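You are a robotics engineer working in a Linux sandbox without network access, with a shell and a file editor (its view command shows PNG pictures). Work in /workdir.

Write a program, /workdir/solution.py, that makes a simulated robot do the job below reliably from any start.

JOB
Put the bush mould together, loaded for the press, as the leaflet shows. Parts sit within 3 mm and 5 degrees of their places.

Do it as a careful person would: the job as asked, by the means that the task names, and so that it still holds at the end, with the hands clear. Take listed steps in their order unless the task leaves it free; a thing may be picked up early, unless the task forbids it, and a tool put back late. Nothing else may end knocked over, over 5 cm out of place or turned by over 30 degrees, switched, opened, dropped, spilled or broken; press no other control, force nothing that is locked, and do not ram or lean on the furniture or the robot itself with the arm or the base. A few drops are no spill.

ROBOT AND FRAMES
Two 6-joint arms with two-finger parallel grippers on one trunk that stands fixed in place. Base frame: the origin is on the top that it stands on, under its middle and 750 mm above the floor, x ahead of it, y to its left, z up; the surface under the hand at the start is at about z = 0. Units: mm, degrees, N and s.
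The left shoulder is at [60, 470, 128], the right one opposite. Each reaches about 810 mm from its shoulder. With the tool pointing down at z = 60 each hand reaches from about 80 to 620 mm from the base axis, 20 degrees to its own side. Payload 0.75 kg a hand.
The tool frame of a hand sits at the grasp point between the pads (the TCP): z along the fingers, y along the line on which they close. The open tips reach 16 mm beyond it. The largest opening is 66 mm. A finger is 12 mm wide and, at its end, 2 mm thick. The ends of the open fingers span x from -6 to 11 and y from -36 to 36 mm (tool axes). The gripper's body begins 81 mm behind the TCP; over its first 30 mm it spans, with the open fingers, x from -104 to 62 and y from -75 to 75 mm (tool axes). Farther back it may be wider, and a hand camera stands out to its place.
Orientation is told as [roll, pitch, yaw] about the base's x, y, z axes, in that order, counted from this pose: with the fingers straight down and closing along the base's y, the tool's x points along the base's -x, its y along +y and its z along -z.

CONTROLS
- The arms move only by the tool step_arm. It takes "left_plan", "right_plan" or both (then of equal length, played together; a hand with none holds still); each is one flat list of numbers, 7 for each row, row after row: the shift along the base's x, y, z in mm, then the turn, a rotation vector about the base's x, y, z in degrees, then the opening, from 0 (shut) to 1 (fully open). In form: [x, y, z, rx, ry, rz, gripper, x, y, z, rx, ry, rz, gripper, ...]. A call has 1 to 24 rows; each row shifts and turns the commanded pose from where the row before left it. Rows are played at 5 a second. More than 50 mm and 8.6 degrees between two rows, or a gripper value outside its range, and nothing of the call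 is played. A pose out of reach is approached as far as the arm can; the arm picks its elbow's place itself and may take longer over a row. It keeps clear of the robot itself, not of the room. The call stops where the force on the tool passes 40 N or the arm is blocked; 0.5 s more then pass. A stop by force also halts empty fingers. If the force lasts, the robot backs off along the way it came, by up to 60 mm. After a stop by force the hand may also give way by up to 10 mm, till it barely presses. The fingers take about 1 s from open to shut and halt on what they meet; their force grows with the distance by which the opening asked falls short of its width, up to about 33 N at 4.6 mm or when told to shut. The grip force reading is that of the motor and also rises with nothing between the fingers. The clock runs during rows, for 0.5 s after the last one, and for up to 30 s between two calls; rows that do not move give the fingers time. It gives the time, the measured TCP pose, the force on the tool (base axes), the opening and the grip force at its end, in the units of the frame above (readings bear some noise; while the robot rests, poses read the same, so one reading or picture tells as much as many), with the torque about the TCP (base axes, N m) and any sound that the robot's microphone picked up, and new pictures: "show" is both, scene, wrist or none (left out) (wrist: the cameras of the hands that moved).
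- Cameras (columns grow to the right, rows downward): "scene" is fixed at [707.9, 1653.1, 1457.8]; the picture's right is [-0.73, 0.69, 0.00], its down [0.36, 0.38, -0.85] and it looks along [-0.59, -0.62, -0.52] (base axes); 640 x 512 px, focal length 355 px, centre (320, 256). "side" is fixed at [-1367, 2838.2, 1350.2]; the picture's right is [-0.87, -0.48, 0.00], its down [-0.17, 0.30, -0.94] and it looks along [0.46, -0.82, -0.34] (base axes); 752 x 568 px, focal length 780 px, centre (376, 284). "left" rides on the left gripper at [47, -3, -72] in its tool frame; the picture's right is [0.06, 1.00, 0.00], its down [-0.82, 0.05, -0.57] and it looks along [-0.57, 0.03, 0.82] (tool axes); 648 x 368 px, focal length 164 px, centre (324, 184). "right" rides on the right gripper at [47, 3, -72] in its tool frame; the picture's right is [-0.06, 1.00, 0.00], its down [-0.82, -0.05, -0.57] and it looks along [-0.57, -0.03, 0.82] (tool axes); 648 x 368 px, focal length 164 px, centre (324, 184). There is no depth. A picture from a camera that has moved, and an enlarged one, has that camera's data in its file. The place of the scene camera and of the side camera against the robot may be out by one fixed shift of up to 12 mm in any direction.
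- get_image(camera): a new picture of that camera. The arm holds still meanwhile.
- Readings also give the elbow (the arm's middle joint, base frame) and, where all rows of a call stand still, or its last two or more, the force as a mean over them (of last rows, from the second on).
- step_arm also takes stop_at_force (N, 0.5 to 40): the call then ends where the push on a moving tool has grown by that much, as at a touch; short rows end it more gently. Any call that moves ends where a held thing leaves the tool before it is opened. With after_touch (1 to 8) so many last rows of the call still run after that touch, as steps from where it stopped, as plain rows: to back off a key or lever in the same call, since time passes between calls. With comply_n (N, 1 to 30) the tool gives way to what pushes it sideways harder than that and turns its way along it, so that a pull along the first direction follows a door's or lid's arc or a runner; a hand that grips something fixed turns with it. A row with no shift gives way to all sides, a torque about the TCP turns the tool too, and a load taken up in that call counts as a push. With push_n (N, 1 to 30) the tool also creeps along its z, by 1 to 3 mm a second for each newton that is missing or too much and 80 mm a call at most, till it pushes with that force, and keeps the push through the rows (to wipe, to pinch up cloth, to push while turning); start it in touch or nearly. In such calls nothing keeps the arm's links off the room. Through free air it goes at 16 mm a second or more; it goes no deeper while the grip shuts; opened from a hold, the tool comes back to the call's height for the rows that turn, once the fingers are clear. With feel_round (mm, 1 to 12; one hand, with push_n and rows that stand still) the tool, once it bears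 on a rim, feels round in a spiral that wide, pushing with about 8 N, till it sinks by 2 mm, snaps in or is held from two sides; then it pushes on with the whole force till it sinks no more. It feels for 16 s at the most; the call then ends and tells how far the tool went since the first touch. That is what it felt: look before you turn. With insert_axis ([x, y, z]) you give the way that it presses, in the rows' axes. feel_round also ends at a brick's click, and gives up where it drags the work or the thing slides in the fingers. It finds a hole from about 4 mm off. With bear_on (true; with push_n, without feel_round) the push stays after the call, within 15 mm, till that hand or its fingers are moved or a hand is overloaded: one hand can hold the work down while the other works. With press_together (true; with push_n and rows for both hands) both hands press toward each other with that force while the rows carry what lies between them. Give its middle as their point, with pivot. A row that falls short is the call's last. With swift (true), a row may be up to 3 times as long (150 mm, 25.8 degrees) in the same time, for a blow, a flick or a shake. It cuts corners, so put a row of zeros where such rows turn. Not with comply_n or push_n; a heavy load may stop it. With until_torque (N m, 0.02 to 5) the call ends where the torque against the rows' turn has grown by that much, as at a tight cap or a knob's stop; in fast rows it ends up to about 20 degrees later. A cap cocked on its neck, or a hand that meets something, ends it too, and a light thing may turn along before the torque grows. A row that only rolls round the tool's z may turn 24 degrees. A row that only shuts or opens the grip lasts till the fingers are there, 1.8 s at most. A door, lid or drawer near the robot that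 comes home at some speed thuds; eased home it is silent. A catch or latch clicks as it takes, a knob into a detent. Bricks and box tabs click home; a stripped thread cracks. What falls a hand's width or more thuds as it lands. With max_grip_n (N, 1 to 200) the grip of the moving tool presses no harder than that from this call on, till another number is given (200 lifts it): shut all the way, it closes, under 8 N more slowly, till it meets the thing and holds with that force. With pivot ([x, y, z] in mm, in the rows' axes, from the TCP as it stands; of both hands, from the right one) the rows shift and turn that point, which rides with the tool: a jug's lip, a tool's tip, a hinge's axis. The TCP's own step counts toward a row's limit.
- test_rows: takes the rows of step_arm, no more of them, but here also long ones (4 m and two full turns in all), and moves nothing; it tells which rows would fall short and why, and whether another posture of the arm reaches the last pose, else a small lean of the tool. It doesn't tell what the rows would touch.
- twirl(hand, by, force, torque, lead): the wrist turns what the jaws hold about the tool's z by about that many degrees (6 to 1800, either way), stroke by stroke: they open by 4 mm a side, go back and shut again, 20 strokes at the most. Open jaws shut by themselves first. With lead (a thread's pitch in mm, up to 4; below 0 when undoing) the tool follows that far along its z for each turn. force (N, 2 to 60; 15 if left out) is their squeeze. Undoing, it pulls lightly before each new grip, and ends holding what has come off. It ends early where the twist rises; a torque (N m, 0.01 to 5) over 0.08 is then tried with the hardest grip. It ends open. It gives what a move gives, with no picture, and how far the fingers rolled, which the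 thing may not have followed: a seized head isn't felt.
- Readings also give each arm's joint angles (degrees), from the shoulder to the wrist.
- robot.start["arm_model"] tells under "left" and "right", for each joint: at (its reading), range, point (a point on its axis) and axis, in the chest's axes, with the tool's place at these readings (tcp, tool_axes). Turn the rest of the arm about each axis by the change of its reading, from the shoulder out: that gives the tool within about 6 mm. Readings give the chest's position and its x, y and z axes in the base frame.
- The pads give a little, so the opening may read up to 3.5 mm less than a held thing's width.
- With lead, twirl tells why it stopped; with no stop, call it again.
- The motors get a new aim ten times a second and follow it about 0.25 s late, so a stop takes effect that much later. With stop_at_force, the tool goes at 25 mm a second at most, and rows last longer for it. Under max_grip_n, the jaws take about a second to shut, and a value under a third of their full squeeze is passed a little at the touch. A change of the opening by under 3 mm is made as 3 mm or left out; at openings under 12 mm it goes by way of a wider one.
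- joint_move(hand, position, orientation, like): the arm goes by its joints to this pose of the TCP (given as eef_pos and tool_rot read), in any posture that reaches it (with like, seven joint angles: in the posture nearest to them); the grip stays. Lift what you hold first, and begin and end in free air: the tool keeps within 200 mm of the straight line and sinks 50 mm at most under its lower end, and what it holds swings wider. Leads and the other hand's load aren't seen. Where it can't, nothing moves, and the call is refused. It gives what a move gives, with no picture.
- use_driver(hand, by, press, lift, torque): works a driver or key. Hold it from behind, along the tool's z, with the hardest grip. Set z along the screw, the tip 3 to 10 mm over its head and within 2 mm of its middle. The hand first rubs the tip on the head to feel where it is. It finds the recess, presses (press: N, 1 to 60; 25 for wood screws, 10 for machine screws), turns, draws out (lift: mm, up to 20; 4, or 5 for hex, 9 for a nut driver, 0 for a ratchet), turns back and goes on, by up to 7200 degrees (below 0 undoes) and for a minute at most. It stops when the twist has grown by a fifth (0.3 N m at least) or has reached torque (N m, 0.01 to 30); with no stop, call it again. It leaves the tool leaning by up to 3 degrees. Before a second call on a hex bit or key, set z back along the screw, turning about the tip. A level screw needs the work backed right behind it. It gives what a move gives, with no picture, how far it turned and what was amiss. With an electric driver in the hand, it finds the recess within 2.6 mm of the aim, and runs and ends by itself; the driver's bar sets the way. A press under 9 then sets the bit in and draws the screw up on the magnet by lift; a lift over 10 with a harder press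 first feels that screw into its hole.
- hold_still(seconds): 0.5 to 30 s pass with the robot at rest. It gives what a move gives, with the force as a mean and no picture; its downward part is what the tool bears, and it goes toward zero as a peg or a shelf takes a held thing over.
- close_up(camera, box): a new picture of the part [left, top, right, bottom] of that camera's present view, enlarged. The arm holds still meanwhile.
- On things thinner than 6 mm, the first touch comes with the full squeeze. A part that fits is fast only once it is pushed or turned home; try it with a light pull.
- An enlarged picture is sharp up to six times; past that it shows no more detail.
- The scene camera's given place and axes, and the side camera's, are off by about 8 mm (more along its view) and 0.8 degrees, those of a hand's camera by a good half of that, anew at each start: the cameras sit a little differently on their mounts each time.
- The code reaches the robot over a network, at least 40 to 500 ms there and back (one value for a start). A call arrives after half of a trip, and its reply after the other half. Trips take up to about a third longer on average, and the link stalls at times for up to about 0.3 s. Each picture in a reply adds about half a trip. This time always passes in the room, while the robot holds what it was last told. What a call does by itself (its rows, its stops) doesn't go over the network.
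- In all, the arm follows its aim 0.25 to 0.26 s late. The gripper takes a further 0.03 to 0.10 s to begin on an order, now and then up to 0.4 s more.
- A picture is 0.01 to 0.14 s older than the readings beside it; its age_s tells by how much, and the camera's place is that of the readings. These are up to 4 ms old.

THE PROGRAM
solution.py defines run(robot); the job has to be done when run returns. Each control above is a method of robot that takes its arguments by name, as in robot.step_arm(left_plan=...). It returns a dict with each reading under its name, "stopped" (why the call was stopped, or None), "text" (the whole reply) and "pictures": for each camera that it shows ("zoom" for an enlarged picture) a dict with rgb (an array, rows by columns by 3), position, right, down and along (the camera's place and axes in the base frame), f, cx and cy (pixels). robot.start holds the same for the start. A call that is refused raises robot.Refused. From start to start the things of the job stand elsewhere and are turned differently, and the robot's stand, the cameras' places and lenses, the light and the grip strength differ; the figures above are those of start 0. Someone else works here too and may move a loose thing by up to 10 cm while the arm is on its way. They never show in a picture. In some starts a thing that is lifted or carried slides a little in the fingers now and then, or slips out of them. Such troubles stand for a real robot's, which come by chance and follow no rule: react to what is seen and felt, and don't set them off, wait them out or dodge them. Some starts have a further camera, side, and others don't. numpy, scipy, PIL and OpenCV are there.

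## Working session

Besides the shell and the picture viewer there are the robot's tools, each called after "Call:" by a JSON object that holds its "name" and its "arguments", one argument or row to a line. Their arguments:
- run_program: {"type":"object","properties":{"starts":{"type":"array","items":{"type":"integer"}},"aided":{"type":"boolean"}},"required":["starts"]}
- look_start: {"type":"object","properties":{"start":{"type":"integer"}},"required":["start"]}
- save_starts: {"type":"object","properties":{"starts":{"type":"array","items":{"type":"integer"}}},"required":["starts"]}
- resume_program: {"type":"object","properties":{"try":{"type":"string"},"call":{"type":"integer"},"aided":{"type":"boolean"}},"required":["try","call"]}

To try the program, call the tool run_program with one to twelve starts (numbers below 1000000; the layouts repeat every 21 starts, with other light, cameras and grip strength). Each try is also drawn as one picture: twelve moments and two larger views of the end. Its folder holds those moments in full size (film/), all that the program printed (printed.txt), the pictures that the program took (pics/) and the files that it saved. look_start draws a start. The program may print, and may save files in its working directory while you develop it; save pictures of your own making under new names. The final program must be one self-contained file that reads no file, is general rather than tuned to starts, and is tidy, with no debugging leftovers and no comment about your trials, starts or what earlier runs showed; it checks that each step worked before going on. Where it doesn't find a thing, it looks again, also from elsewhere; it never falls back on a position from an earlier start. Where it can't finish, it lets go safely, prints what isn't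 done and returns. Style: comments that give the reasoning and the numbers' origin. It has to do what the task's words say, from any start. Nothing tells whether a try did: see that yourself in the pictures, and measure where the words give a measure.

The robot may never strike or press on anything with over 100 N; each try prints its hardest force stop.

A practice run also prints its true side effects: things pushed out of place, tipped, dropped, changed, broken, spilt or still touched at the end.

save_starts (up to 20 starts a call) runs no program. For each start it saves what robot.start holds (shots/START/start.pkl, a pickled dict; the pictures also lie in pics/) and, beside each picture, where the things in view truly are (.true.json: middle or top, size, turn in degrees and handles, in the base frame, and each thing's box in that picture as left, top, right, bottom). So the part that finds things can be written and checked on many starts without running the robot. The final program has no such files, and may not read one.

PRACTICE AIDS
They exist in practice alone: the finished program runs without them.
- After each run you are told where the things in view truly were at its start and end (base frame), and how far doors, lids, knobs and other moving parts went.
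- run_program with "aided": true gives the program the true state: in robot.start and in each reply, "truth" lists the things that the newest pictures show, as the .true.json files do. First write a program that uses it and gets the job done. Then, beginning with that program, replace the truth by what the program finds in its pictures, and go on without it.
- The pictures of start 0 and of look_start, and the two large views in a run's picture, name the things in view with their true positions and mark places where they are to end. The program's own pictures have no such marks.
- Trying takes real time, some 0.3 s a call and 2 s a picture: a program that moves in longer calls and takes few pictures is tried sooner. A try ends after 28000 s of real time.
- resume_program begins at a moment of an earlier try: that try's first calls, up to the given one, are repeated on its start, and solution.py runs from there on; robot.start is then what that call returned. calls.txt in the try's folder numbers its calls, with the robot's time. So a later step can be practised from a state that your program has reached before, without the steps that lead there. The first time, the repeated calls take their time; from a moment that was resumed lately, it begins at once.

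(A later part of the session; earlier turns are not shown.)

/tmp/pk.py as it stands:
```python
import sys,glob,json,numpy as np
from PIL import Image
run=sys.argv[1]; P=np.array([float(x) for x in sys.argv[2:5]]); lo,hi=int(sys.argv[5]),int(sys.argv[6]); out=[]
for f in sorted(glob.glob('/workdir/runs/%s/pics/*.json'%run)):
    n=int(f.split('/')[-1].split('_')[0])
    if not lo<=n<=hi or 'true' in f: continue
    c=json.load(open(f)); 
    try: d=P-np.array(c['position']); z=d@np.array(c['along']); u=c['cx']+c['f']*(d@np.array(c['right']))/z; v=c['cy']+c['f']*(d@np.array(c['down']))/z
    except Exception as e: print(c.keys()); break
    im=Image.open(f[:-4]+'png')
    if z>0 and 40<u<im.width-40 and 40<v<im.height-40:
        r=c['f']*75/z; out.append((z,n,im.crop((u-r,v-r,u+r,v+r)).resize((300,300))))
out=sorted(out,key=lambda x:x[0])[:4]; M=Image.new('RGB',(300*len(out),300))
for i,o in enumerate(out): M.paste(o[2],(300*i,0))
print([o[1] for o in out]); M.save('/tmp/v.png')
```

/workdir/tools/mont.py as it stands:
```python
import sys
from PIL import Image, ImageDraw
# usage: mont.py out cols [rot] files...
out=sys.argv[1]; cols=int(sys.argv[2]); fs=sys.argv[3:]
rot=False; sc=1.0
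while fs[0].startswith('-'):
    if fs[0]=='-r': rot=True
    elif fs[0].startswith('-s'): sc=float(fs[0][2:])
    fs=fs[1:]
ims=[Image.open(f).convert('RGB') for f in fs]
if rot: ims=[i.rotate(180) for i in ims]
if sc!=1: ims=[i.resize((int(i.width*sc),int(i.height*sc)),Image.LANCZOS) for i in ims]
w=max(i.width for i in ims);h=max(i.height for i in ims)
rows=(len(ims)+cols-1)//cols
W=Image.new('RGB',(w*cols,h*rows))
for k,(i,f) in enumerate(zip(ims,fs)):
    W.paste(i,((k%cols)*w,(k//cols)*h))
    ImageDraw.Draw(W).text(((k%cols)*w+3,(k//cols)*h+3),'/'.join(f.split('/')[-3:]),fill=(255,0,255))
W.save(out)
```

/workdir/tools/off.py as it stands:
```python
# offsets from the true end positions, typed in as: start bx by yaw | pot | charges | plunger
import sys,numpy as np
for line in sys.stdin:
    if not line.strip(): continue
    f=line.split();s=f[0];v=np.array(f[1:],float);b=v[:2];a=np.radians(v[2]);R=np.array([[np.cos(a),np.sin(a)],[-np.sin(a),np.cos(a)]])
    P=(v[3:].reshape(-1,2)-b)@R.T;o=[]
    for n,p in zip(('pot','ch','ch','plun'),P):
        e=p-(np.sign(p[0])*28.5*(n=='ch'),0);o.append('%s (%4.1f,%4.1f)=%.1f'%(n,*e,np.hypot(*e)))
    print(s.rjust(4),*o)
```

View /tmp/v.png

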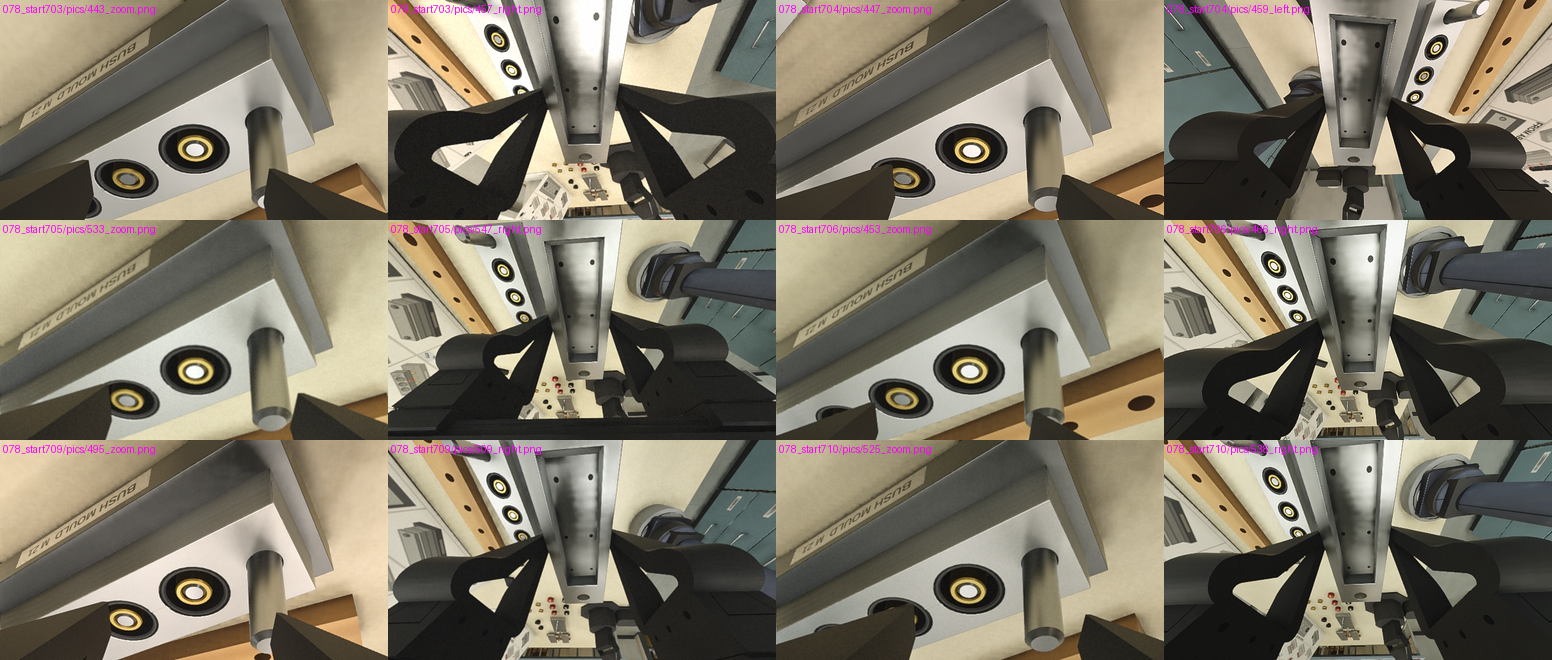

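View /workdir/runs/078_start710/film.png

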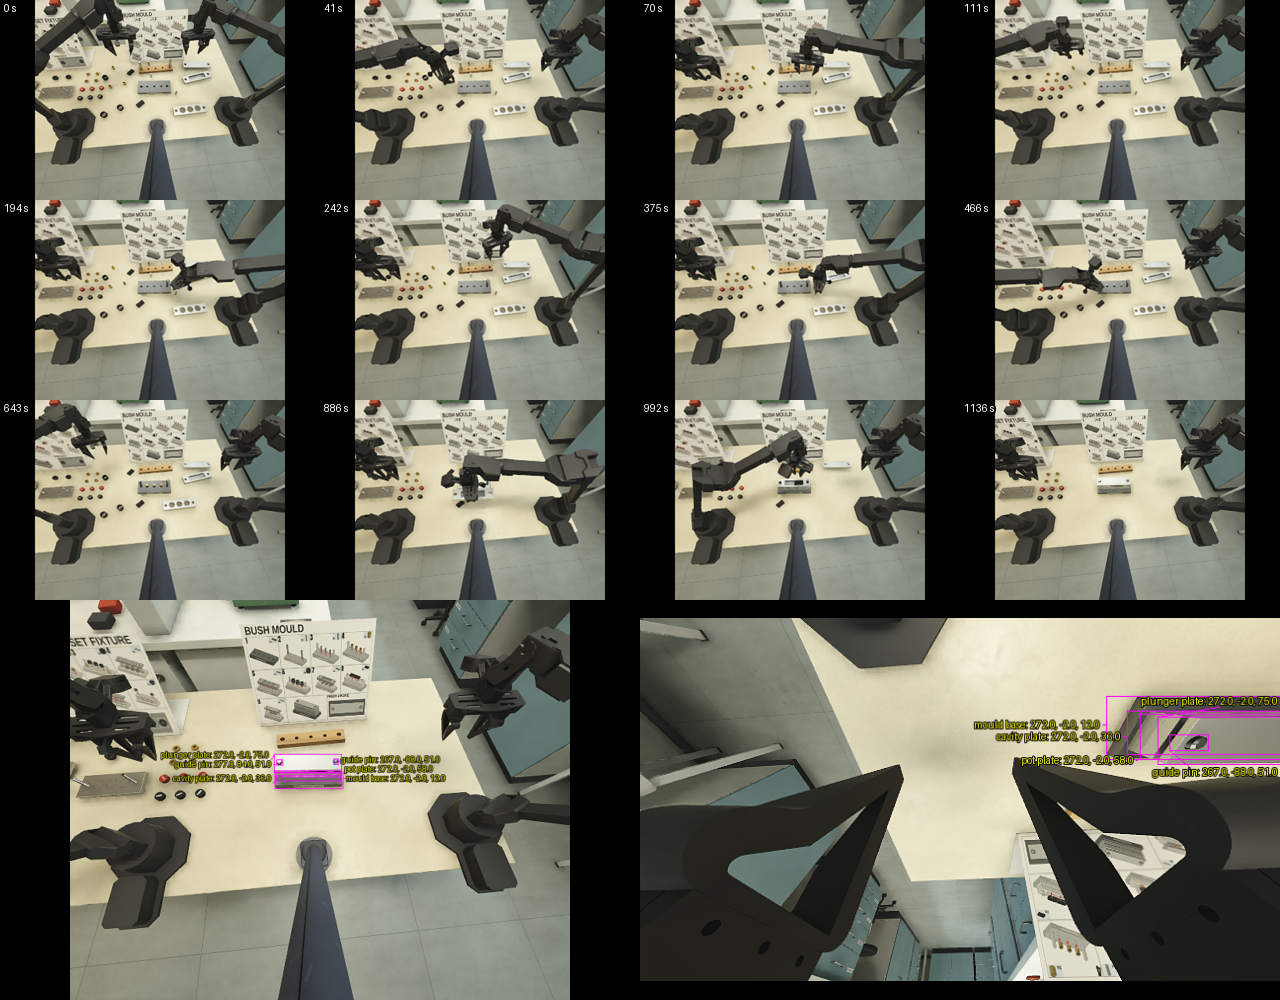

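Call:
{"name": "run_program", "arguments": {
  "starts": [712,713,714,715,716,717,718,719,720,721,722,723]
}}

```text
start 712: the program ran to its end; ended at 973 s after 547 calls; force stops 0; side effects: none; picture: runs/079_start712/film.png
truly, at the start (base frame, mm): mould base middle [271.0, -75.0, 12.0], turned -86.0 degrees; guide pin middle [365.0, 24.0, 50.0], turned -90.0 degrees; guide pin middle [365.0, -184.0, 50.0], turned -90.0 degrees; core pin middle [190.0, 247.0, 20.0], turned -93.0 degrees; inner tube middle [132.0, 143.0, 12.0], turned -2.0 degrees; outer shell middle [13.0, 193.0, 12.0], turned 166.0 degrees; core pin middle [128.0, 36.0, 20.0], turned -65.0 degrees; inner tube middle [168.0, -54.0, 12.0], turned 158.0 degrees; outer shell middle [387.0, 275.0, 12.0], turned -14.0 degrees; core pin middle [417.0, -194.0, 20.0], turned 148.0 degrees; inner tube middle [177.0, 128.0, 12.0], turned 85.0 degrees; outer shell middle [97.0, 90.0, 12.0], turned 150.0 degrees; cavity plate middle [44.0, -221.0, 12.0], turned -118.0 degrees; pot plate middle [272.0, -372.0, 10.0], turned -92.0 degrees; rubber charge middle [353.0, 100.0, 6.0], turned -130.0 degrees; rubber charge middle [486.0, 164.0, 6.0], turned -179.0 degrees
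truly, at the end (base frame, mm): mould base middle [271.0, -75.0, 12.0], turned -86.0 degrees; guide pin middle [265.0, 11.0, 51.0], turned -108.0 degrees; guide pin middle [277.0, -160.0, 51.0], turned -79.0 degrees; core pin middle [268.0, -28.0, 27.0], turned -120.0 degrees; inner tube middle [271.0, -74.0, 36.0], turned 5.0 degrees; outer shell middle [268.0, -28.0, 36.0], turned -172.0 degrees; inner tube middle [275.0, -122.0, 36.0], turned 174.0 degrees; outer shell middle [271.0, -75.0, 36.0], turned -58.0 degrees; core pin middle [271.0, -75.0, 27.0], turned 151.0 degrees; inner tube middle [268.0, -28.0, 36.0], turned 74.0 degrees; outer shell middle [274.0, -121.0, 36.0], turned 163.0 degrees; cavity plate middle [271.0, -74.0, 36.0], turned -86.0 degrees; pot plate middle [271.0, -75.0, 58.0], turned -86.0 degrees; rubber charge middle [274.0, -103.0, 58.0], turned -85.0 degrees; rubber charge middle [269.0, -46.0, 58.0], turned 95.0 degrees; plunger plate middle [271.0, -75.0, 75.0], turned -86.0 degrees
The mould is together and loaded.

start 713: the program ran to its end; ended at 918 s after 521 calls; force stops 0; side effects: none; picture: runs/079_start713/film.png
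truly, at the start (base frame, mm): mould base middle [310.0, -57.0, 12.0], turned -90.0 degrees; guide pin middle [415.0, 74.0, 50.0], turned -90.0 degrees; guide pin middle [415.0, -134.0, 50.0], turned -90.0 degrees; core pin middle [299.0, 103.0, 20.0], turned -149.0 degrees; inner tube middle [411.0, 176.0, 12.0], turned -157.0 degrees; outer shell middle [193.0, -126.0, 12.0], turned -41.0 degrees; core pin middle [342.0, 123.0, 20.0], turned -57.0 degrees; inner tube middle [94.0, 212.0, 12.0], turned 40.0 degrees; outer shell middle [245.0, 184.0, 12.0], turned -14.0 degrees; core pin middle [437.0, -194.0, 20.0], turned 142.0 degrees; inner tube middle [412.0, 234.0, 12.0], turned -90.0 degrees; outer shell middle [302.0, 257.0, 12.0], turned -179.0 degrees; cavity plate middle [154.0, -278.0, 12.0], turned 2.0 degrees; pot plate middle [355.0, -304.0, 10.0], turned -86.0 degrees; rubber charge middle [157.0, -26.0, 6.0], turned 145.0 degrees; rubber charge middle [397.0, 345.0, 6.0], turned -106.0 degrees
truly, at the end (base frame, mm): mould base middle [310.0, -57.0, 12.0], turned -90.0 degrees; guide pin middle [309.0, 29.0, 51.0], turned -108.0 degrees; guide pin middle [309.0, -143.0, 51.0], turned -91.0 degrees; core pin middle [309.0, -10.0, 27.0], turned -12.0 degrees; inner tube middle [309.0, -104.0, 36.0], turned 157.0 degrees; outer shell middle [310.0, -104.0, 36.0], turned -14.0 degrees; core pin middle [310.0, -104.0, 27.0], turned -73.0 degrees; outer shell middle [309.0, -56.0, 36.0], turned -21.0 degrees; inner tube middle [309.0, -10.0, 36.0], turned -150.0 degrees; outer shell middle [310.0, -10.0, 36.0], turned 136.0 degrees; cavity plate middle [309.0, -57.0, 36.0], turned 90.0 degrees; pot plate middle [309.0, -57.0, 58.0], turned -90.0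 degrees; rubber charge middle [310.0, -86.0, 58.0], turned 90.0 degrees; rubber charge middle [309.0, -30.0, 58.0], turned -89.0 degrees; plunger plate middle [309.0, -58.0, 75.0], turned 90.0 degrees; set button middle [235.0, 357.0, 6.0], turned -40.0 degrees
The mould is together and loaded.

start 714: the program ran to its end; ended at 2487 s after 1297 calls; force stops 0; side effects: none; picture: runs/079_start714/film.png
truly, at the start (base frame, mm): mould base middle [268.0, -50.0, 12.0], turned -80.0 degrees; guide pin middle [410.0, 88.0, 50.0], turned -94.0 degrees; guide pin middle [396.0, -119.0, 50.0], turned -94.0 degrees; core pin middle [470.0, -133.0, 20.0], turned -92.0 degrees; inner tube middle [340.0, 299.0, 12.0], turned -71.0 degrees; outer shell middle [485.0, 271.0, 12.0], turned -179.0 degrees; core pin middle [460.0, -8.0, 20.0], turned 69.0 degrees; inner tube middle [297.0, 267.0, 12.0], turned -11.0 degrees; outer shell middle [276.0, 205.0, 12.0], turned 104.0 degrees; core pin middle [139.0, -224.0, 20.0], turned 111.0 degrees; inner tube middle [245.0, 309.0, 12.0], turned 106.0 degrees; outer shell middle [151.0, 333.0, 12.0], turned 77.0 degrees; cavity plate middle [136.0, -80.0, 12.0], turned -77.0 degrees; pot plate middle [337.0, -285.0, 10.0], turned -90.0 degrees; rubber charge middle [354.0, 251.0, 6.0], turned 177.0 degrees; rubber charge middle [366.0, 162.0, 6.0], turned -98.0 degrees
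truly, at the end (base frame, mm): mould base middle [268.0, -50.0, 12.0], turned -80.0 degrees; guide pin middle [283.0, -134.0, 51.0], turned -118.0 degrees; guide pin middle [339.0, -112.0, 25.0], turned -79.0 degrees; core pin middle [470.0, -133.0, 20.0], turned -92.0 degrees; inner tube middle [340.0, 299.0, 12.0], turned -71.0 degrees; outer shell middle [485.0, 271.0, 12.0], turned -179.0 degrees; core pin middle [460.0, -8.0, 20.0], turned 69.0 degrees; inner tube middle [297.0, 267.0, 12.0], turned -11.0 degrees; outer shell middle [276.0, 205.0, 12.0], turned 104.0 degrees; core pin middle [139.0, -224.0, 20.0], turned 111.0 degrees; inner tube middle [245.0, 309.0, 12.0], turned 106.0 degrees; outer shell middle [151.0, 333.0, 12.0], turned 77.0 degrees; cavity plate middle [136.0, -80.0, 12.0], turned -77.0 degrees; pot plate middle [337.0, -285.0, 10.0], turned -90.0 degrees; rubber charge middle [354.0, 251.0, 6.0], turned 177.0 degrees; rubber charge middle [366.0, 162.0, 6.0], turned -98.0 degrees
Trying again: the right arm was stopped: stopped in row 12 (right hand): the held thing left the tool; the commanded pose is now the measured one.
Trying again: the fingers stand 0.0 mm apart, so they don't hold the guide pin.
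Trying again: neither arm can bring the guide pin to its place.
Trying again: no guide pin is in sight.
Trying again: no guide pin is in sight.
Trying again: no guide pin is in sight.
Trying again: no guide pin is in sight.
Trying again: no guide pin is in sight.
Trying again: neither arm can bring the guide pin to its place.
Trying again: neither arm can bring the guide pin to its place.
Trying again: no guide pin is in sight.
Trying again: no guide pin is in sight.
Trying again: no guide pin is in sight.
Trying again: no guide pin is in sight.
Trying again: no guide pin is in sight.
Stopping, as neither arm can bring the guide pin to its place. Not in the mould: guide pin, core pin, core pin, core pin, inner tube, inner tube, inner tube, cavity plate, outer shell, outer shell, outer shell, pot plate, rubber charge, rubber charge, plunger plate.

start 715: the program ran to its end; ended at 1452 s after 682 calls; force stops 0; side effects: none; picture: runs/079_start715/film.png
truly, at the start (base frame, mm): mould base middle [290.0, -30.0, 12.0], turned -90.0 degrees; guide pin middle [415.0, 74.0, 50.0], turned -90.0 degrees; guide pin middle [415.0, -134.0, 50.0], turned -90.0 degrees; core pin middle [149.0, 221.0, 20.0], turned 40.0 degrees; inner tube middle [392.0, 156.0, 12.0], turned -160.0 degrees; outer shell middle [333.0, 135.0, 12.0], turned 89.0 degrees; core pin middle [259.0, 166.0, 20.0], turned 63.0 degrees; inner tube middle [209.0, 244.0, 12.0], turned 16.0 degrees; outer shell middle [375.0, 248.0, 12.0], turned 104.0 degrees; core pin middle [363.0, -17.0, 20.0], turned -93.0 degrees; inner tube middle [157.0, 131.0, 12.0], turned -51.0 degrees; outer shell middle [440.0, 340.0, 12.0], turned -17.0 degrees; cavity plate middle [90.0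, -205.0, 12.0], turned 119.0 degrees; pot plate middle [341.0, -302.0, 10.0], turned -99.0 degrees; rubber charge middle [126.0, 22.0, 6.0], turned 176.0 degrees; rubber charge middle [459.0, 226.0, 6.0], turned -43.0 degrees
truly, at the end (base frame, mm): mould base middle [290.0, -30.0, 12.0], turned -90.0 degrees; guide pin middle [290.0, 56.0, 51.0], turned -96.0 degrees; guide pin middle [290.0, -116.0, 51.0], turned -69.0 degrees; core pin middle [290.0, 17.0, 27.0], turned -154.0 degrees; inner tube middle [290.0, -30.0, 36.0], turned -177.0 degrees; outer shell middle [290.0, 17.0, 36.0], turned 76.0 degrees; core pin middle [290.0, -30.0, 27.0], turned 59.0 degrees; inner tube middle [290.0, 17.0, 36.0], turned 166.0 degrees; outer shell middle [290.0, -30.0, 36.0], turned 76.0 degrees; core pin middle [290.0, -77.0, 27.0], turned 169.0 degrees; inner tube middle [290.0, -77.0, 36.0], turned -65.0 degrees; outer shell middle [290.0, -77.0, 36.0], turned -78.0 degrees; cavity plate middle [290.0, -30.0, 36.0], turned -90.0 degrees; pot plate middle [290.0, -30.0, 58.0], turned -90.0 degrees; rubber charge middle [290.0, -59.0, 58.0], turned -90.0 degrees; rubber charge middle [291.0, -1.0, 58.0], turned -91.0 degrees
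Trying again: the right arm was stopped: stopped in row 7 (right hand): the held thing left the tool; the commanded pose is now the measured one.
Trying again: the fingers stand 0.0 mm apart, so they don't hold the cavity plate.
Trying again: the right arm was stopped: stopped in row 18 (right hand): the held thing left the tool; the commanded pose is now the measured one.
Trying again: the fingers stand 0.0 mm apart, so they don't hold the cavity plate.
Trying again: the right arm was stopped: stopped in row 7 (right hand): the held thing left the tool; the commanded pose is now the measured one.
Trying again: the fingers stand 0.0 mm apart, so they don't hold the cavity plate.
The mould is together and loaded.

start 716: the program ran to its end; ended at 1117 s after 548 calls; force stops 0; side effects: none; picture: runs/079_start716/film.png
truly, at the start (base frame, mm): mould base middle [297.0, -41.0, 12.0], turned -95.0 degrees; guide pin middle [440.0, 102.0, 50.0], turned -91.0 degrees; guide pin middle [436.0, -106.0, 50.0], turned -91.0 degrees; core pin middle [243.0, 169.0, 20.0], turned 121.0 degrees; inner tube middle [165.0, 200.0, 12.0], turned 11.0 degrees; outer shell middle [150.0, -29.0, 12.0], turned 110.0 degrees; core pin middle [218.0, -17.0, 20.0], turned 61.0 degrees; inner tube middle [172.0, 315.0, 12.0], turned 89.0 degrees; outer shell middle [59.0, 184.0, 12.0], turned -143.0 degrees; core pin middle [424.0, -160.0, 20.0], turned 92.0 degrees; inner tube middle [207.0, 81.0, 12.0], turned 15.0 degrees; outer shell middle [439.0, 193.0, 12.0], turned 89.0 degrees; cavity plate middle [171.0, -194.0, 12.0], turned -79.0 degrees; pot plate middle [327.0, -310.0, 10.0], turned -113.0 degrees; rubber charge middle [506.0, 193.0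, 6.0], turned -140.0 degrees; rubber charge middle [303.0, 176.0, 6.0], turned -97.0 degrees
truly, at the end (base frame, mm): mould base middle [297.0, -41.0, 12.0], turned -95.0 degrees; guide pin middle [304.0, 44.0, 51.0], turned -108.0 degrees; guide pin middle [290.0, -127.0, 51.0], turned -78.0 degrees; core pin middle [301.0, 6.0, 27.0], turned 90.0 degrees; inner tube middle [297.0, -41.0, 36.0], turned 10.0 degrees; outer shell middle [294.0, -88.0, 36.0], turned 124.0 degrees; core pin middle [293.0, -88.0, 27.0], turned -106.0 degrees; inner tube middle [301.0, 6.0, 36.0], turned 56.0 degrees; outer shell middle [298.0, -41.0, 36.0], turned 114.0 degrees; inner tube middle [293.0, -87.0, 36.0], turned -153.0 degrees; outer shell middle [301.0, 6.0, 36.0], turned 23.0 degrees; cavity plate middle [297.0, -41.0, 36.0], turned -95.0 degrees; pot plate middle [297.0, -42.0, 58.0], turned -95.0 degrees; rubber charge middle [299.0, -15.0, 58.0], turned 84.0 degrees; rubber charge middle [295.0, -70.0, 58.0], turned -95.0 degrees; plunger plate middle [297.0, -42.0, 75.0], turned 85.0 degrees
The mould is together and loaded.

start 717: the program ran to its end; ended at 1037 s after 573 calls; force stops 0; side effects: none; picture: runs/079_start717/film.png
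truly, at the start (base frame, mm): mould base middle [307.0, -39.0, 12.0], turned -80.0 degrees; guide pin middle [415.0, 74.0, 50.0], turned -90.0 degrees; guide pin middle [415.0, -134.0, 50.0], turned -90.0 degrees; core pin middle [278.0, 242.0, 20.0], turned -14.0 degrees; inner tube middle [395.0, 128.0, 12.0], turned 54.0 degrees; outer shell middle [324.0, 161.0, 12.0], turned 5.0 degrees; core pin middle [280.0, 150.0, 20.0], turned -66.0 degrees; inner tube middle [389.0, 200.0, 12.0], turned 102.0 degrees; outer shell middle [141.0, 4.0, 12.0], turned -147.0 degrees; core pin middle [80.0, -8.0, 20.0], turned -7.0 degrees; inner tube middle [470.0, 18.0, 12.0], turned 174.0 degrees; outer shell middle [193.0, 147.0, 12.0], turned 12.0 degrees; cavity plate middle [130.0, -224.0, 12.0], turned -175.0 degrees; pot plate middle [338.0, -404.0, 10.0], turned 88.0 degrees; rubber charge middle [347.0, 287.0, 6.0], turned 108.0 degrees; rubber charge middle [185.0, 77.0, 6.0], turned 50.0 degrees
truly, at the end (base frame, mm): mould base middle [307.0, -39.0, 12.0], turned -80.0 degrees; guide pin middle [292.0, 45.0, 51.0], turned -112.0 degrees; guide pin middle [323.0, -124.0, 51.0], turned -86.0 degrees; core pin middle [307.0, -39.0, 27.0], turned -30.0 degrees; inner tube middle [315.0, -86.0, 36.0], turned 48.0 degrees; outer shell middle [299.0, 7.0, 36.0], turned -31.0 degrees; core pin middle [315.0, -86.0, 27.0], turned -114.0 degrees; inner tube middle [307.0, -39.0, 36.0], turned -144.0 degrees; outer shell middle [316.0, -85.0, 36.0], turned -130.0 degrees; core pin middle [298.0, 7.0, 27.0], turned -44.0 degrees; inner tube middle [298.0, 7.0, 36.0], turned 94.0 degrees; outer shell middle [308.0, -39.0, 36.0], turned 102.0 degrees; cavity plate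 middle [308.0, -39.0, 36.0], turned -80.0 degrees; pot plate middle [307.0, -39.0, 58.0], turned 100.0 degrees; rubber charge middle [302.0, -11.0, 58.0], turned 100.0 degrees; rubber charge middle [312.0, -67.0, 58.0], turned 100.0 degrees
The mould is together and loaded.

start 718: the program ran to its end; ended at 1265 s after 628 calls; force stops 0; side effects: none; picture: runs/079_start718/film.png
truly, at the start (base frame, mm): mould base middle [242.0, 5.0, 12.0], turned -84.0 degrees; guide pin middle [406.0, 111.0, 50.0], turned -92.0 degrees; guide pin middle [397.0, -97.0, 50.0], turned -92.0 degrees; core pin middle [237.0, 155.0, 20.0], turned -12.0 degrees; inner tube middle [162.0, 257.0, 12.0], turned -78.0 degrees; outer shell middle [11.0, 126.0, 12.0], turned -148.0 degrees; core pin middle [311.0, 209.0, 20.0], turned 98.0 degrees; inner tube middle [81.0, 18.0, 12.0], turned -87.0 degrees; outer shell middle [346.0, 357.0, 12.0], turned 122.0 degrees; core pin middle [154.0, -14.0, 20.0], turned 13.0 degrees; inner tube middle [265.0, 228.0, 12.0], turned -139.0 degrees; outer shell middle [374.0, 188.0, 12.0], turned 175.0 degrees; cavity plate middle [74.0, -236.0, 12.0], turned -44.0 degrees; pot plate middle [253.0, -283.0, 10.0], turned -90.0 degrees; rubber charge middle [101.0, 145.0, 6.0], turned -116.0 degrees; rubber charge middle [461.0, 262.0, 6.0], turned 96.0 degrees
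truly, at the end (base frame, mm): mould base middle [242.0, 5.0, 12.0], turned -84.0 degrees; guide pin middle [233.0, 90.0, 51.0], turned -116.0 degrees; guide pin middle [251.0, -81.0, 51.0], turned -72.0 degrees; core pin middle [242.0, 5.0, 27.0], turned -22.0 degrees; inner tube middle [248.0, -41.0, 36.0], turned -102.0 degrees; outer shell middle [237.0, 51.0, 36.0], turned -174.0 degrees; core pin middle [247.0, -42.0, 27.0], turned 59.0 degrees; inner tube middle [237.0, 52.0, 36.0], turned -141.0 degrees; outer shell middle [243.0, 4.0, 36.0], turned 65.0 degrees; core pin middle [237.0, 52.0, 27.0], turned -83.0 degrees; inner tube middle [242.0, 5.0, 36.0], turned -164.0 degrees; outer shell middle [247.0, -42.0, 36.0], turned 118.0 degrees; cavity plate middle [242.0, 4.0, 36.0], turned -84.0 degrees; pot plate middle [242.0, 5.0, 58.0], turned -84.0 degrees; rubber charge middle [245.0, -24.0, 58.0], turned -83.0 degrees; rubber charge middle [239.0, 33.0, 58.0], turned -84.0 degrees
Trying again: the right arm was stopped: stopped in row 9 (right hand): the held thing left the tool; the commanded pose is now the measured one.
Trying again: the fingers stand 0.0 mm apart, so they don't hold the core pin.
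Trying again: the cavity plate isn't where it was.
The mould is together and loaded.

start 719: the program ran to its end; ended at 976 s after 560 calls; force stops 0; side effects: none; picture: runs/079_start719/film.png
truly, at the start (base frame, mm): mould base middle [253.0, 15.0, 12.0], turned -80.0 degrees; guide pin middle [401.0, 129.0, 50.0], turned -98.0 degrees; guide pin middle [374.0, -78.0, 50.0], turned -98.0 degrees; core pin middle [138.0, 38.0, 20.0], turned -85.0 degrees; inner tube middle [247.0, 179.0, 12.0], turned -112.0 degrees; outer shell middle [92.0, 253.0, 12.0], turned -21.0 degrees; core pin middle [316.0, 209.0, 20.0], turned 167.0 degrees; inner tube middle [294.0, 354.0, 12.0], turned 122.0 degrees; outer shell middle [402.0, 247.0, 12.0], turned -98.0 degrees; core pin middle [513.0, -276.0, 20.0], turned -139.0 degrees; inner tube middle [272.0, 223.0, 12.0], turned -98.0 degrees; outer shell middle [259.0, 285.0, 12.0], turned 79.0 degrees; cavity plate middle [98.0, -190.0, 12.0], turned -107.0 degrees; pot plate middle [239.0, -270.0, 10.0], turned -70.0 degrees; rubber charge middle [37.0, 320.0, 6.0], turned 173.0 degrees; rubber charge middle [90.0, 163.0, 6.0], turned 103.0 degrees
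truly, at the end (base frame, mm): mould base middle [253.0, 15.0, 12.0], turned -80.0 degrees; guide pin middle [239.0, 100.0, 51.0], turned -118.0 degrees; guide pin middle [267.0, -70.0, 51.0], turned -80.0 degrees; core pin middle [245.0, 62.0, 27.0], turned -92.0 degrees; inner tube middle [245.0, 62.0, 36.0], turned -130.0 degrees; outer shell middle [260.0, -32.0, 36.0], turned -23.0 degrees; core pin middle [261.0, -31.0, 27.0], turned 115.0 degrees; inner tube middle [261.0, -32.0, 36.0], turned 56.0 degrees; outer shell middle [245.0, 62.0, 36.0], turned -134.0 degrees; core pin middle [253.0, 15.0, 27.0], turned -71.0 degrees; inner tube middle [253.0, 15.0, 36.0], turned -135.0 degrees; outer shell middle [252.0, 15.0, 36.0], turned 41.0 degrees; cavity plate middle [253.0, 15.0, 36.0], turned -80.0 degrees; pot plate middle [253.0, 15.0, 58.0], turned -80.0 degrees; rubber charge middle [248.0, 44.0, 58.0], turned 100.0 degrees; rubber charge middle [258.0, -13.0, 58.0], turned 99.0 degrees
Trying again: the right arm was stopped: stopped in row 6 (right hand): the held thing left the tool; the commanded pose is now the measured one.
Trying again: the fingers stand 0.0 mm apart, so they don't hold the core pin.
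The mould is together and loaded.

start 720: the program ran to its end; ended at 993 s after 565 calls; force stops 0; side effects: none; picture: runs/079_start720/film.png
truly, at the start (base frame, mm): mould base middle [301.0, -14.0, 12.0], turned -95.0 degrees; guide pin middle [441.0, 96.0, 50.0], turned -84.0 degrees; guide pin middle [461.0, -111.0, 50.0], turned -84.0 degrees; core pin middle [337.0, -165.0, 20.0], turned 148.0 degrees; inner tube middle [169.0, -20.0, 12.0], turned -11.0 degrees; outer shell middle [569.0, 230.0, 12.0], turned 18.0 degrees; core pin middle [224.0, 179.0, 20.0], turned 43.0 degrees; inner tube middle [349.0, 215.0, 12.0], turned 17.0 degrees; outer shell middle [425.0, 199.0, 12.0], turned 121.0 degrees; core pin middle [167.0, -60.0, 20.0], turned 121.0 degrees; inner tube middle [351.0, 287.0, 12.0], turned 37.0 degrees; outer shell middle [86.0, 148.0, 12.0], turned 71.0 degrees; cavity plate middle [172.0, -240.0, 12.0], turned 149.0 degrees; pot plate middle [331.0, -304.0, 10.0], turned -94.0 degrees; rubber charge middle [109.0, 30.0, 6.0], turned 118.0 degrees; rubber charge middle [294.0, 180.0, 6.0], turned -103.0 degrees
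truly, at the end (base frame, mm): mould base middle [301.0, -14.0, 12.0], turned -95.0 degrees; guide pin middle [308.0, 72.0, 51.0], turned -102.0 degrees; guide pin middle [294.0, -100.0, 51.0], turned -64.0 degrees; core pin middle [301.0, -14.0, 27.0], turned 158.0 degrees; inner tube middle [305.0, 33.0, 36.0], turned 161.0 degrees; outer shell middle [304.0, 34.0, 36.0], turned 144.0 degrees; core pin middle [297.0, -61.0, 27.0], turned -8.0 degrees; inner tube middle [301.0, -14.0, 36.0], turned -19.0 degrees; outer shell middle [301.0, -13.0, 36.0], turned 88.0 degrees; inner tube middle [297.0, -60.0, 36.0], turned -44.0 degrees; outer shell middle [297.0, -61.0, 36.0], turned 56.0 degrees; cavity plate middle [301.0, -13.0, 36.0], turned 85.0 degrees; pot plate middle [300.0, -14.0, 58.0], turned -95.0 degrees; rubber charge middle [303.0, 15.0, 58.0], turned 86.0 degrees; rubber charge middle [298.0, -42.0, 58.0], turned -95.0 degrees; plunger plate middle [300.0, -14.0, 75.0], turned -95.0 degrees
The core pin came to rest 10 mm above its place; aiming again.
Trying again: the inner tube isn't where it was.
The mould is together and loaded.

start 721: the program ran to its end; ended at 1018 s after 579 calls; force stops 0; side effects: none; picture: runs/079_start721/film.png
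truly, at the start (base frame, mm): mould base middle [300.0, 21.0, 12.0], turned -92.0 degrees; guide pin middle [401.0, 90.0, 50.0], turned -86.0 degrees; guide pin middle [415.0, -118.0, 50.0], turned -86.0 degrees; core pin middle [470.0, -78.0, 20.0], turned 100.0 degrees; inner tube middle [336.0, 172.0, 12.0], turned 128.0 degrees; outer shell middle [154.0, -38.0, 12.0], turned -180.0 degrees; core pin middle [581.0, -304.0, 20.0], turned 165.0 degrees; inner tube middle [426.0, 140.0, 12.0], turned 152.0 degrees; outer shell middle [193.0, 55.0, 12.0], turned -102.0 degrees; core pin middle [247.0, -125.0, 20.0], turned 105.0 degrees; inner tube middle [189.0, 144.0, 12.0], turned 111.0 degrees; outer shell middle [303.0, 244.0, 12.0], turned 76.0 degrees; cavity plate middle [65.0, -144.0, 12.0], turned -20.0 degrees; pot plate middle [310.0, -289.0, 10.0], turned -82.0 degrees; rubber charge middle [192.0, 217.0, 6.0], turned -174.0 degrees; rubber charge middle [419.0, 310.0, 6.0], turned -150.0 degrees
truly, at the end (base frame, mm): mould base middle [300.0, 21.0, 12.0], turned -92.0 degrees; guide pin middle [304.0, 107.0, 51.0], turned -81.0 degrees; guide pin middle [296.0, -65.0, 51.0], turned -81.0 degrees; core pin middle [298.0, -26.0, 27.0], turned -37.0 degrees; inner tube middle [300.0, 21.0, 36.0], turned 156.0 degrees; outer shell middle [297.0, -25.0, 36.0], turned -175.0 degrees; core pin middle [302.0, 68.0, 27.0], turned -169.0 degrees; inner tube middle [302.0, 68.0, 36.0], turned 148.0 degrees; outer shell middle [299.0, 22.0, 36.0], turned -91.0 degrees; core pin middle [300.0, 21.0, 27.0], turned 121.0 degrees; inner tube middle [298.0, -26.0, 36.0], turned -87.0 degrees; outer shell middle [302.0, 68.0, 36.0], turned 17.0 degrees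; cavity plate middle [299.0, 21.0, 36.0], turned -92.0 degrees; pot plate middle [300.0, 21.0, 58.0], turned -92.0 degrees; rubber charge middle [302.0, 49.0, 58.0], turned 88.0 degrees; rubber charge middle [299.0, -8.0, 58.0], turned 87.0 degrees
The mould is together and loaded.

start 722: the program ran to its end; ended at 910 s after 532 calls; force stops 0; side effects: none; picture: runs/079_start722/film.png
truly, at the start (base frame, mm): mould base middle [297.0, -31.0, 12.0], turned -90.0 degrees; guide pin middle [451.0, 74.0, 50.0], turned -96.0 degrees; guide pin middle [429.0, -133.0, 50.0], turned -96.0 degrees; core pin middle [377.0, -129.0, 20.0], turned 142.0 degrees; inner tube middle [221.0, 106.0, 12.0], turned -82.0 degrees; outer shell middle [444.0, 147.0, 12.0], turned -70.0 degrees; core pin middle [192.0, -21.0, 20.0], turned -118.0 degrees; inner tube middle [105.0, 168.0, 12.0], turned 46.0 degrees; outer shell middle [372.0, 177.0, 12.0], turned 4.0 degrees; core pin middle [112.0, -41.0, 20.0], turned 146.0 degrees; inner tube middle [191.0, 286.0, 12.0], turned -14.0 degrees; outer shell middle [125.0, 340.0, 12.0], turned -68.0 degrees; cavity plate middle [119.0, -243.0, 12.0], turned -11.0 degrees; pot plate middle [294.0, -304.0, 10.0], turned -91.0 degrees; rubber charge middle [542.0, 269.0, 6.0], turned 98.0 degrees; rubber charge middle [146.0, 37.0, 6.0], turned -64.0 degrees
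truly, at the end (base frame, mm): mould base middle [297.0, -31.0, 12.0], turned -90.0 degrees; guide pin middle [297.0, 55.0, 51.0], turned -112.0 degrees; guide pin middle [298.0, -117.0, 51.0], turned -75.0 degrees; inner tube middle [297.0, -30.0, 36.0], turned -80.0 degrees; outer shell middle [297.0, -77.0, 36.0], turned -117.0 degrees; core pin middle [297.0, -77.0, 27.0], turned -101.0 degrees; inner tube middle [297.0, -77.0, 36.0], turned 35.0 degrees; outer shell middle [298.0, -30.0, 36.0], turned -13.0 degrees; inner tube middle [297.0, 16.0, 36.0], turned -46.0 degrees; outer shell middle [296.0, 17.0, 36.0], turned 98.0 degrees; cavity plate middle [297.0, -30.0, 36.0], turned 91.0 degrees; pot plate middle [297.0, -31.0, 58.0], turned -89.0 degrees; rubber charge middle [297.0, -3.0, 58.0], turned 90.0 degrees; rubber charge middle [298.0, -59.0, 58.0], turned -90.0 degrees; plunger plate middle [297.0, -31.0, 75.0], turned -90.0 degrees; set button middle [235.0, 357.0, 6.0], turned -40.0 degrees
The outer shell came to rest 24 mm above its place; aiming again.
The mould is together and loaded.

start 723: the program ran to its end; ended at 1027 s after 540 calls; force stops 0; side effects: none; picture: runs/079_start723/film.png
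truly, at the start (base frame, mm): mould base middle [230.0, -73.0, 12.0], turned -82.0 degrees; guide pin middle [348.0, 32.0, 50.0], turned -87.0 degrees; guide pin middle [360.0, -176.0, 50.0], turned -87.0 degrees; core pin middle [315.0, 244.0, 20.0], turned 143.0 degrees; inner tube middle [413.0, -79.0, 12.0], turned -169.0 degrees; outer shell middle [135.0, 40.0, 12.0], turned 82.0 degrees; core pin middle [222.0, -264.0, 20.0], turned 49.0 degrees; inner tube middle [159.0, 214.0, 12.0], turned -102.0 degrees; outer shell middle [409.0, 263.0, 12.0], turned 7.0 degrees; core pin middle [208.0, -217.0, 20.0], turned 130.0 degrees; inner tube middle [86.0, -6.0, 12.0], turned -37.0 degrees; outer shell middle [216.0, 185.0, 12.0], turned -112.0 degrees; cavity plate middle [69.0, -206.0, 12.0], turned -76.0 degrees; pot plate middle [287.0, -335.0, 10.0], turned -90.0 degrees; rubber charge middle [346.0, 113.0, 6.0], turned -36.0 degrees; rubber charge middle [400.0, 192.0, 6.0], turned -70.0 degrees
truly, at the end (base frame, mm): mould base middle [230.0, -73.0, 12.0], turned -82.0 degrees; guide pin middle [218.0, 12.0, 51.0], turned -98.0 degrees; guide pin middle [242.0, -158.0, 51.0], turned -76.0 degrees; core pin middle [236.0, -120.0, 27.0], turned 64.0 degrees; outer shell middle [236.0, -120.0, 36.0], turned 56.0 degrees; core pin middle [224.0, -27.0, 27.0], turned 109.0 degrees; inner tube middle [230.0, -74.0, 36.0], turned 31.0 degrees; outer shell middle [223.0, -26.0, 36.0], turned -37.0 degrees; core pin middle [230.0, -73.0, 27.0], turned 142.0 degrees; outer shell middle [230.0, -73.0, 36.0], turned -24.0 degrees; cavity plate middle [230.0, -73.0, 36.0], turned -82.0 degrees; pot plate middle [230.0, -73.0, 58.0], turned -82.0 degrees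; rubber charge middle [234.0, -102.0, 58.0], turned -82.0 degrees; rubber charge middle [226.0, -44.0, 58.0], turned -83.0 degrees; plunger plate middle [230.0, -74.0, 75.0], turned -82.0 degrees; set button middle [251.0, 371.0, 6.0], turned -105.0 degrees
The mould is together and loaded.
```

```bash
cd /workdir; python3 tools/off.py <<'E'
712 271 -75 -86 271 -75 274 -103 269 -46 271 -75
713 310 -57 -90 309 -57 310 -86 309 -30 309 -58
715 290 -30 -90 290 -30 290 -59 291 -1
716 297 -41 -95 297 -42 299 -15 295 -70 297 -42
717 307 -39 -80 307 -39 302 -11 312 -67
718 242 5 -84 242 5 245 -24 239 33
719 253 15 -80 253 15 248 44 258 -13
720 301 -14 -95 300 -14 303 15 298 -42 300 -14
721 300 21 -92 300 21 302 49 299 -8
722 297 -31 -90 297 -31 297 -3 298 -59 297 -31
723 230 -73 -82 230 -73 234 -102 226 -44 230 -74
E
fs=""; for s in 712 713 715 716 717 718 719 720 721 722 723; do fs="$fs $(ls runs/079_start$s/pics/*.png | tail -1)"; done; python3 tools/mont.py /tmp/w.png 4 -s0.5 $fs; python3 /tmp/pk.py 079_start714 339 -112 25 100 400; cat resume.sh; cat dev/x_foreign2.py; grep -n "" runs/079_start714/calls.txt | sed -n 60,130p | awk '{printf "%s %s %s; ", $1,$2,$4}'
```

```text
 712 pot ( 0.0, 0.0)=0.0 ch (-0.4, 1.0)=1.1 ch (-0.6, 0.0)=0.6 plun ( 0.0, 0.0)=0.0
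 713 pot (-0.0,-1.0)=1.0 ch ( 0.5,-0.0)=0.5 ch ( 1.5,-1.0)=1.8 plun ( 1.0,-1.0)=1.4
 715 pot ( 0.0, 0.0)=0.0 ch ( 0.5,-0.0)=0.5 ch (-0.5, 1.0)=1.1
 716 pot ( 1.0, 0.1)=1.0 ch ( 2.4,-0.3)=2.4 ch ( 0.6, 0.5)=0.8 plun ( 1.0, 0.1)=1.0
 717 pot ( 0.0, 0.0)=0.0 ch ( 0.1,-0.1)=0.1 ch (-0.1, 0.1)=0.1
 718 pot ( 0.0, 0.0)=0.0 ch ( 0.7,-0.0)=0.7 ch ( 0.3,-0.1)=0.3
 719 pot ( 0.0, 0.0)=0.0 ch (-0.9, 0.1)=0.9 ch (-0.1, 0.1)=0.1
 720 pot ( 0.1,-1.0)=1.0 ch (-0.6,-0.5)=0.8 ch (-0.3,-0.5)=0.6 plun ( 0.1,-1.0)=1.0
 721 pot ( 0.0, 0.0)=0.0 ch ( 0.4, 1.0)=1.1 ch ( 0.5, 0.0)=0.5
 722 pot ( 0.0, 0.0)=0.0 ch ( 0.5, 0.0)=0.5 ch (-0.5, 1.0)=1.1 plun ( 0.0, 0.0)=0.0
 723 pot ( 0.0, 0.0)=0.0 ch ( 0.8,-0.1)=0.8 ch (-0.8, 0.1)=0.8 plun ( 1.0,-0.1)=1.0
[185, 231, 313, 213]
#!/bin/bash
# resume.sh RUN:CALL ... : dev build that goes on from whichever saved state fits robot.start (else runs from the start)
cd /workdir
(cat src/[0-9]*.py dev/rec.py dev/trace.py $EXTRA; echo "_run = run"; echo "STATES = ["
for x in "$@"; do echo "'$(base64 -w0 runs/${x%%:*}/states/$(printf %04d ${x##*:}).pkl)',"; done; echo "]"; cat dev/tail_resume.py) > solution.py
python3 -m py_compile solution.py && rm -rf __pycache__ && wc -l solution.py
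# the state comes from another start of the same layout: calibrate anew, then look again
_ls, _cal = load_state, Job.calibrate
def load_state(robot, d):
    s = _ls(robot, d)
    for a in s.arms:
        a.read(robot.start); a.held = None; a.grip = MAX_OPENING
        p = robot.get_image(camera=a.name)['pictures'][a.name]
        u, _, v = np.linalg.svd(np.array([p[k] for k in ("right", "down", "along")]).T)
        a.told_mount = inverse(a.chain(a.q)[0]) @ pose(u @ v, p['position']); a.set_errors(np.zeros(18))
    s.active = min(s.arms, key=lambda a: abs(a.tool()[1, 3])); s.forget(); s.to_do[0].fetched = False
    for a in s.arms: a.reset_aim()
    _cal(s)
    return s
60:60 109.0 close_up; 61:61 111.3 step_arm; 62:62 111.4 close_up; 63:63 111.5 close_up; 64:64 113.9 step_arm; 65:65 114.0 close_up; 66:66 114.1 close_up; 67:67 116.4 step_arm; 68:68 116.5 close_up; 69:69 116.6 close_up; 70:70 118.6 step_arm; 71:71 118.7 close_up; 72:72 118.8 close_up; 73:73 149.5 step_arm; 74:74 153.1 step_arm; 75:75 153.1 close_up; 76:76 155.1 step_arm; 77:77 156.3 step_arm; 78:78 157.4 step_arm; 79:79 158.9 step_arm; 80:80 160.0 step_arm; 81:81 161.2 step_arm; 82:82 162.6 step_arm; 83:83 166.1 step_arm; 84:84 167.9 step_arm; 85:85 168.7 joint_move; 86:86 171.1 step_arm; 87:87 171.2 close_up; 88:88 171.3 close_up; 89:89 173.8 step_arm; 90:90 173.8 close_up; 91:91 174.0 close_up; 92:92 176.4 step_arm; 93:93 176.5 close_up; 94:94 176.6 close_up; 95:95 178.8 step_arm; 96:96 178.9 close_up; 97:97 179.1 close_up; 98:98 181.1 step_arm; 99:99 181.2 close_up; 100:100 181.3 close_up; 101:101 184.8 step_arm; 102:102 188.2 step_arm; 103:103 188.3 close_up; 104:104 188.4 close_up; 105:105 190.8 step_arm; 106:106 190.9 close_up; 107:107 191.0 close_up; 108:108 193.5 step_arm; 109:109 193.6 close_up;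 110:110 193.7 close_up; 111:111 195.9 step_arm; 112:112 196.0 close_up; 113:113 196.1 close_up; 114:114 198.2 step_arm; 115:115 198.2 close_up; 116:116 198.3 close_up; 117:117 232.1 step_arm; 118:118 232.2 close_up; 119:119 232.4 close_up; 120:120 234.6 step_arm; 121:121 234.7 close_up; 122:122 234.8 close_up; 123:123 237.3 step_arm; 124:124 237.4 close_up; 125:125 237.5 close_up; 126:126 239.8 step_arm; 127:127 239.8 close_up; 128:128 239.9 close_up; 129:129 242.0 step_arm; 130:130 242.1 close_up; 
```

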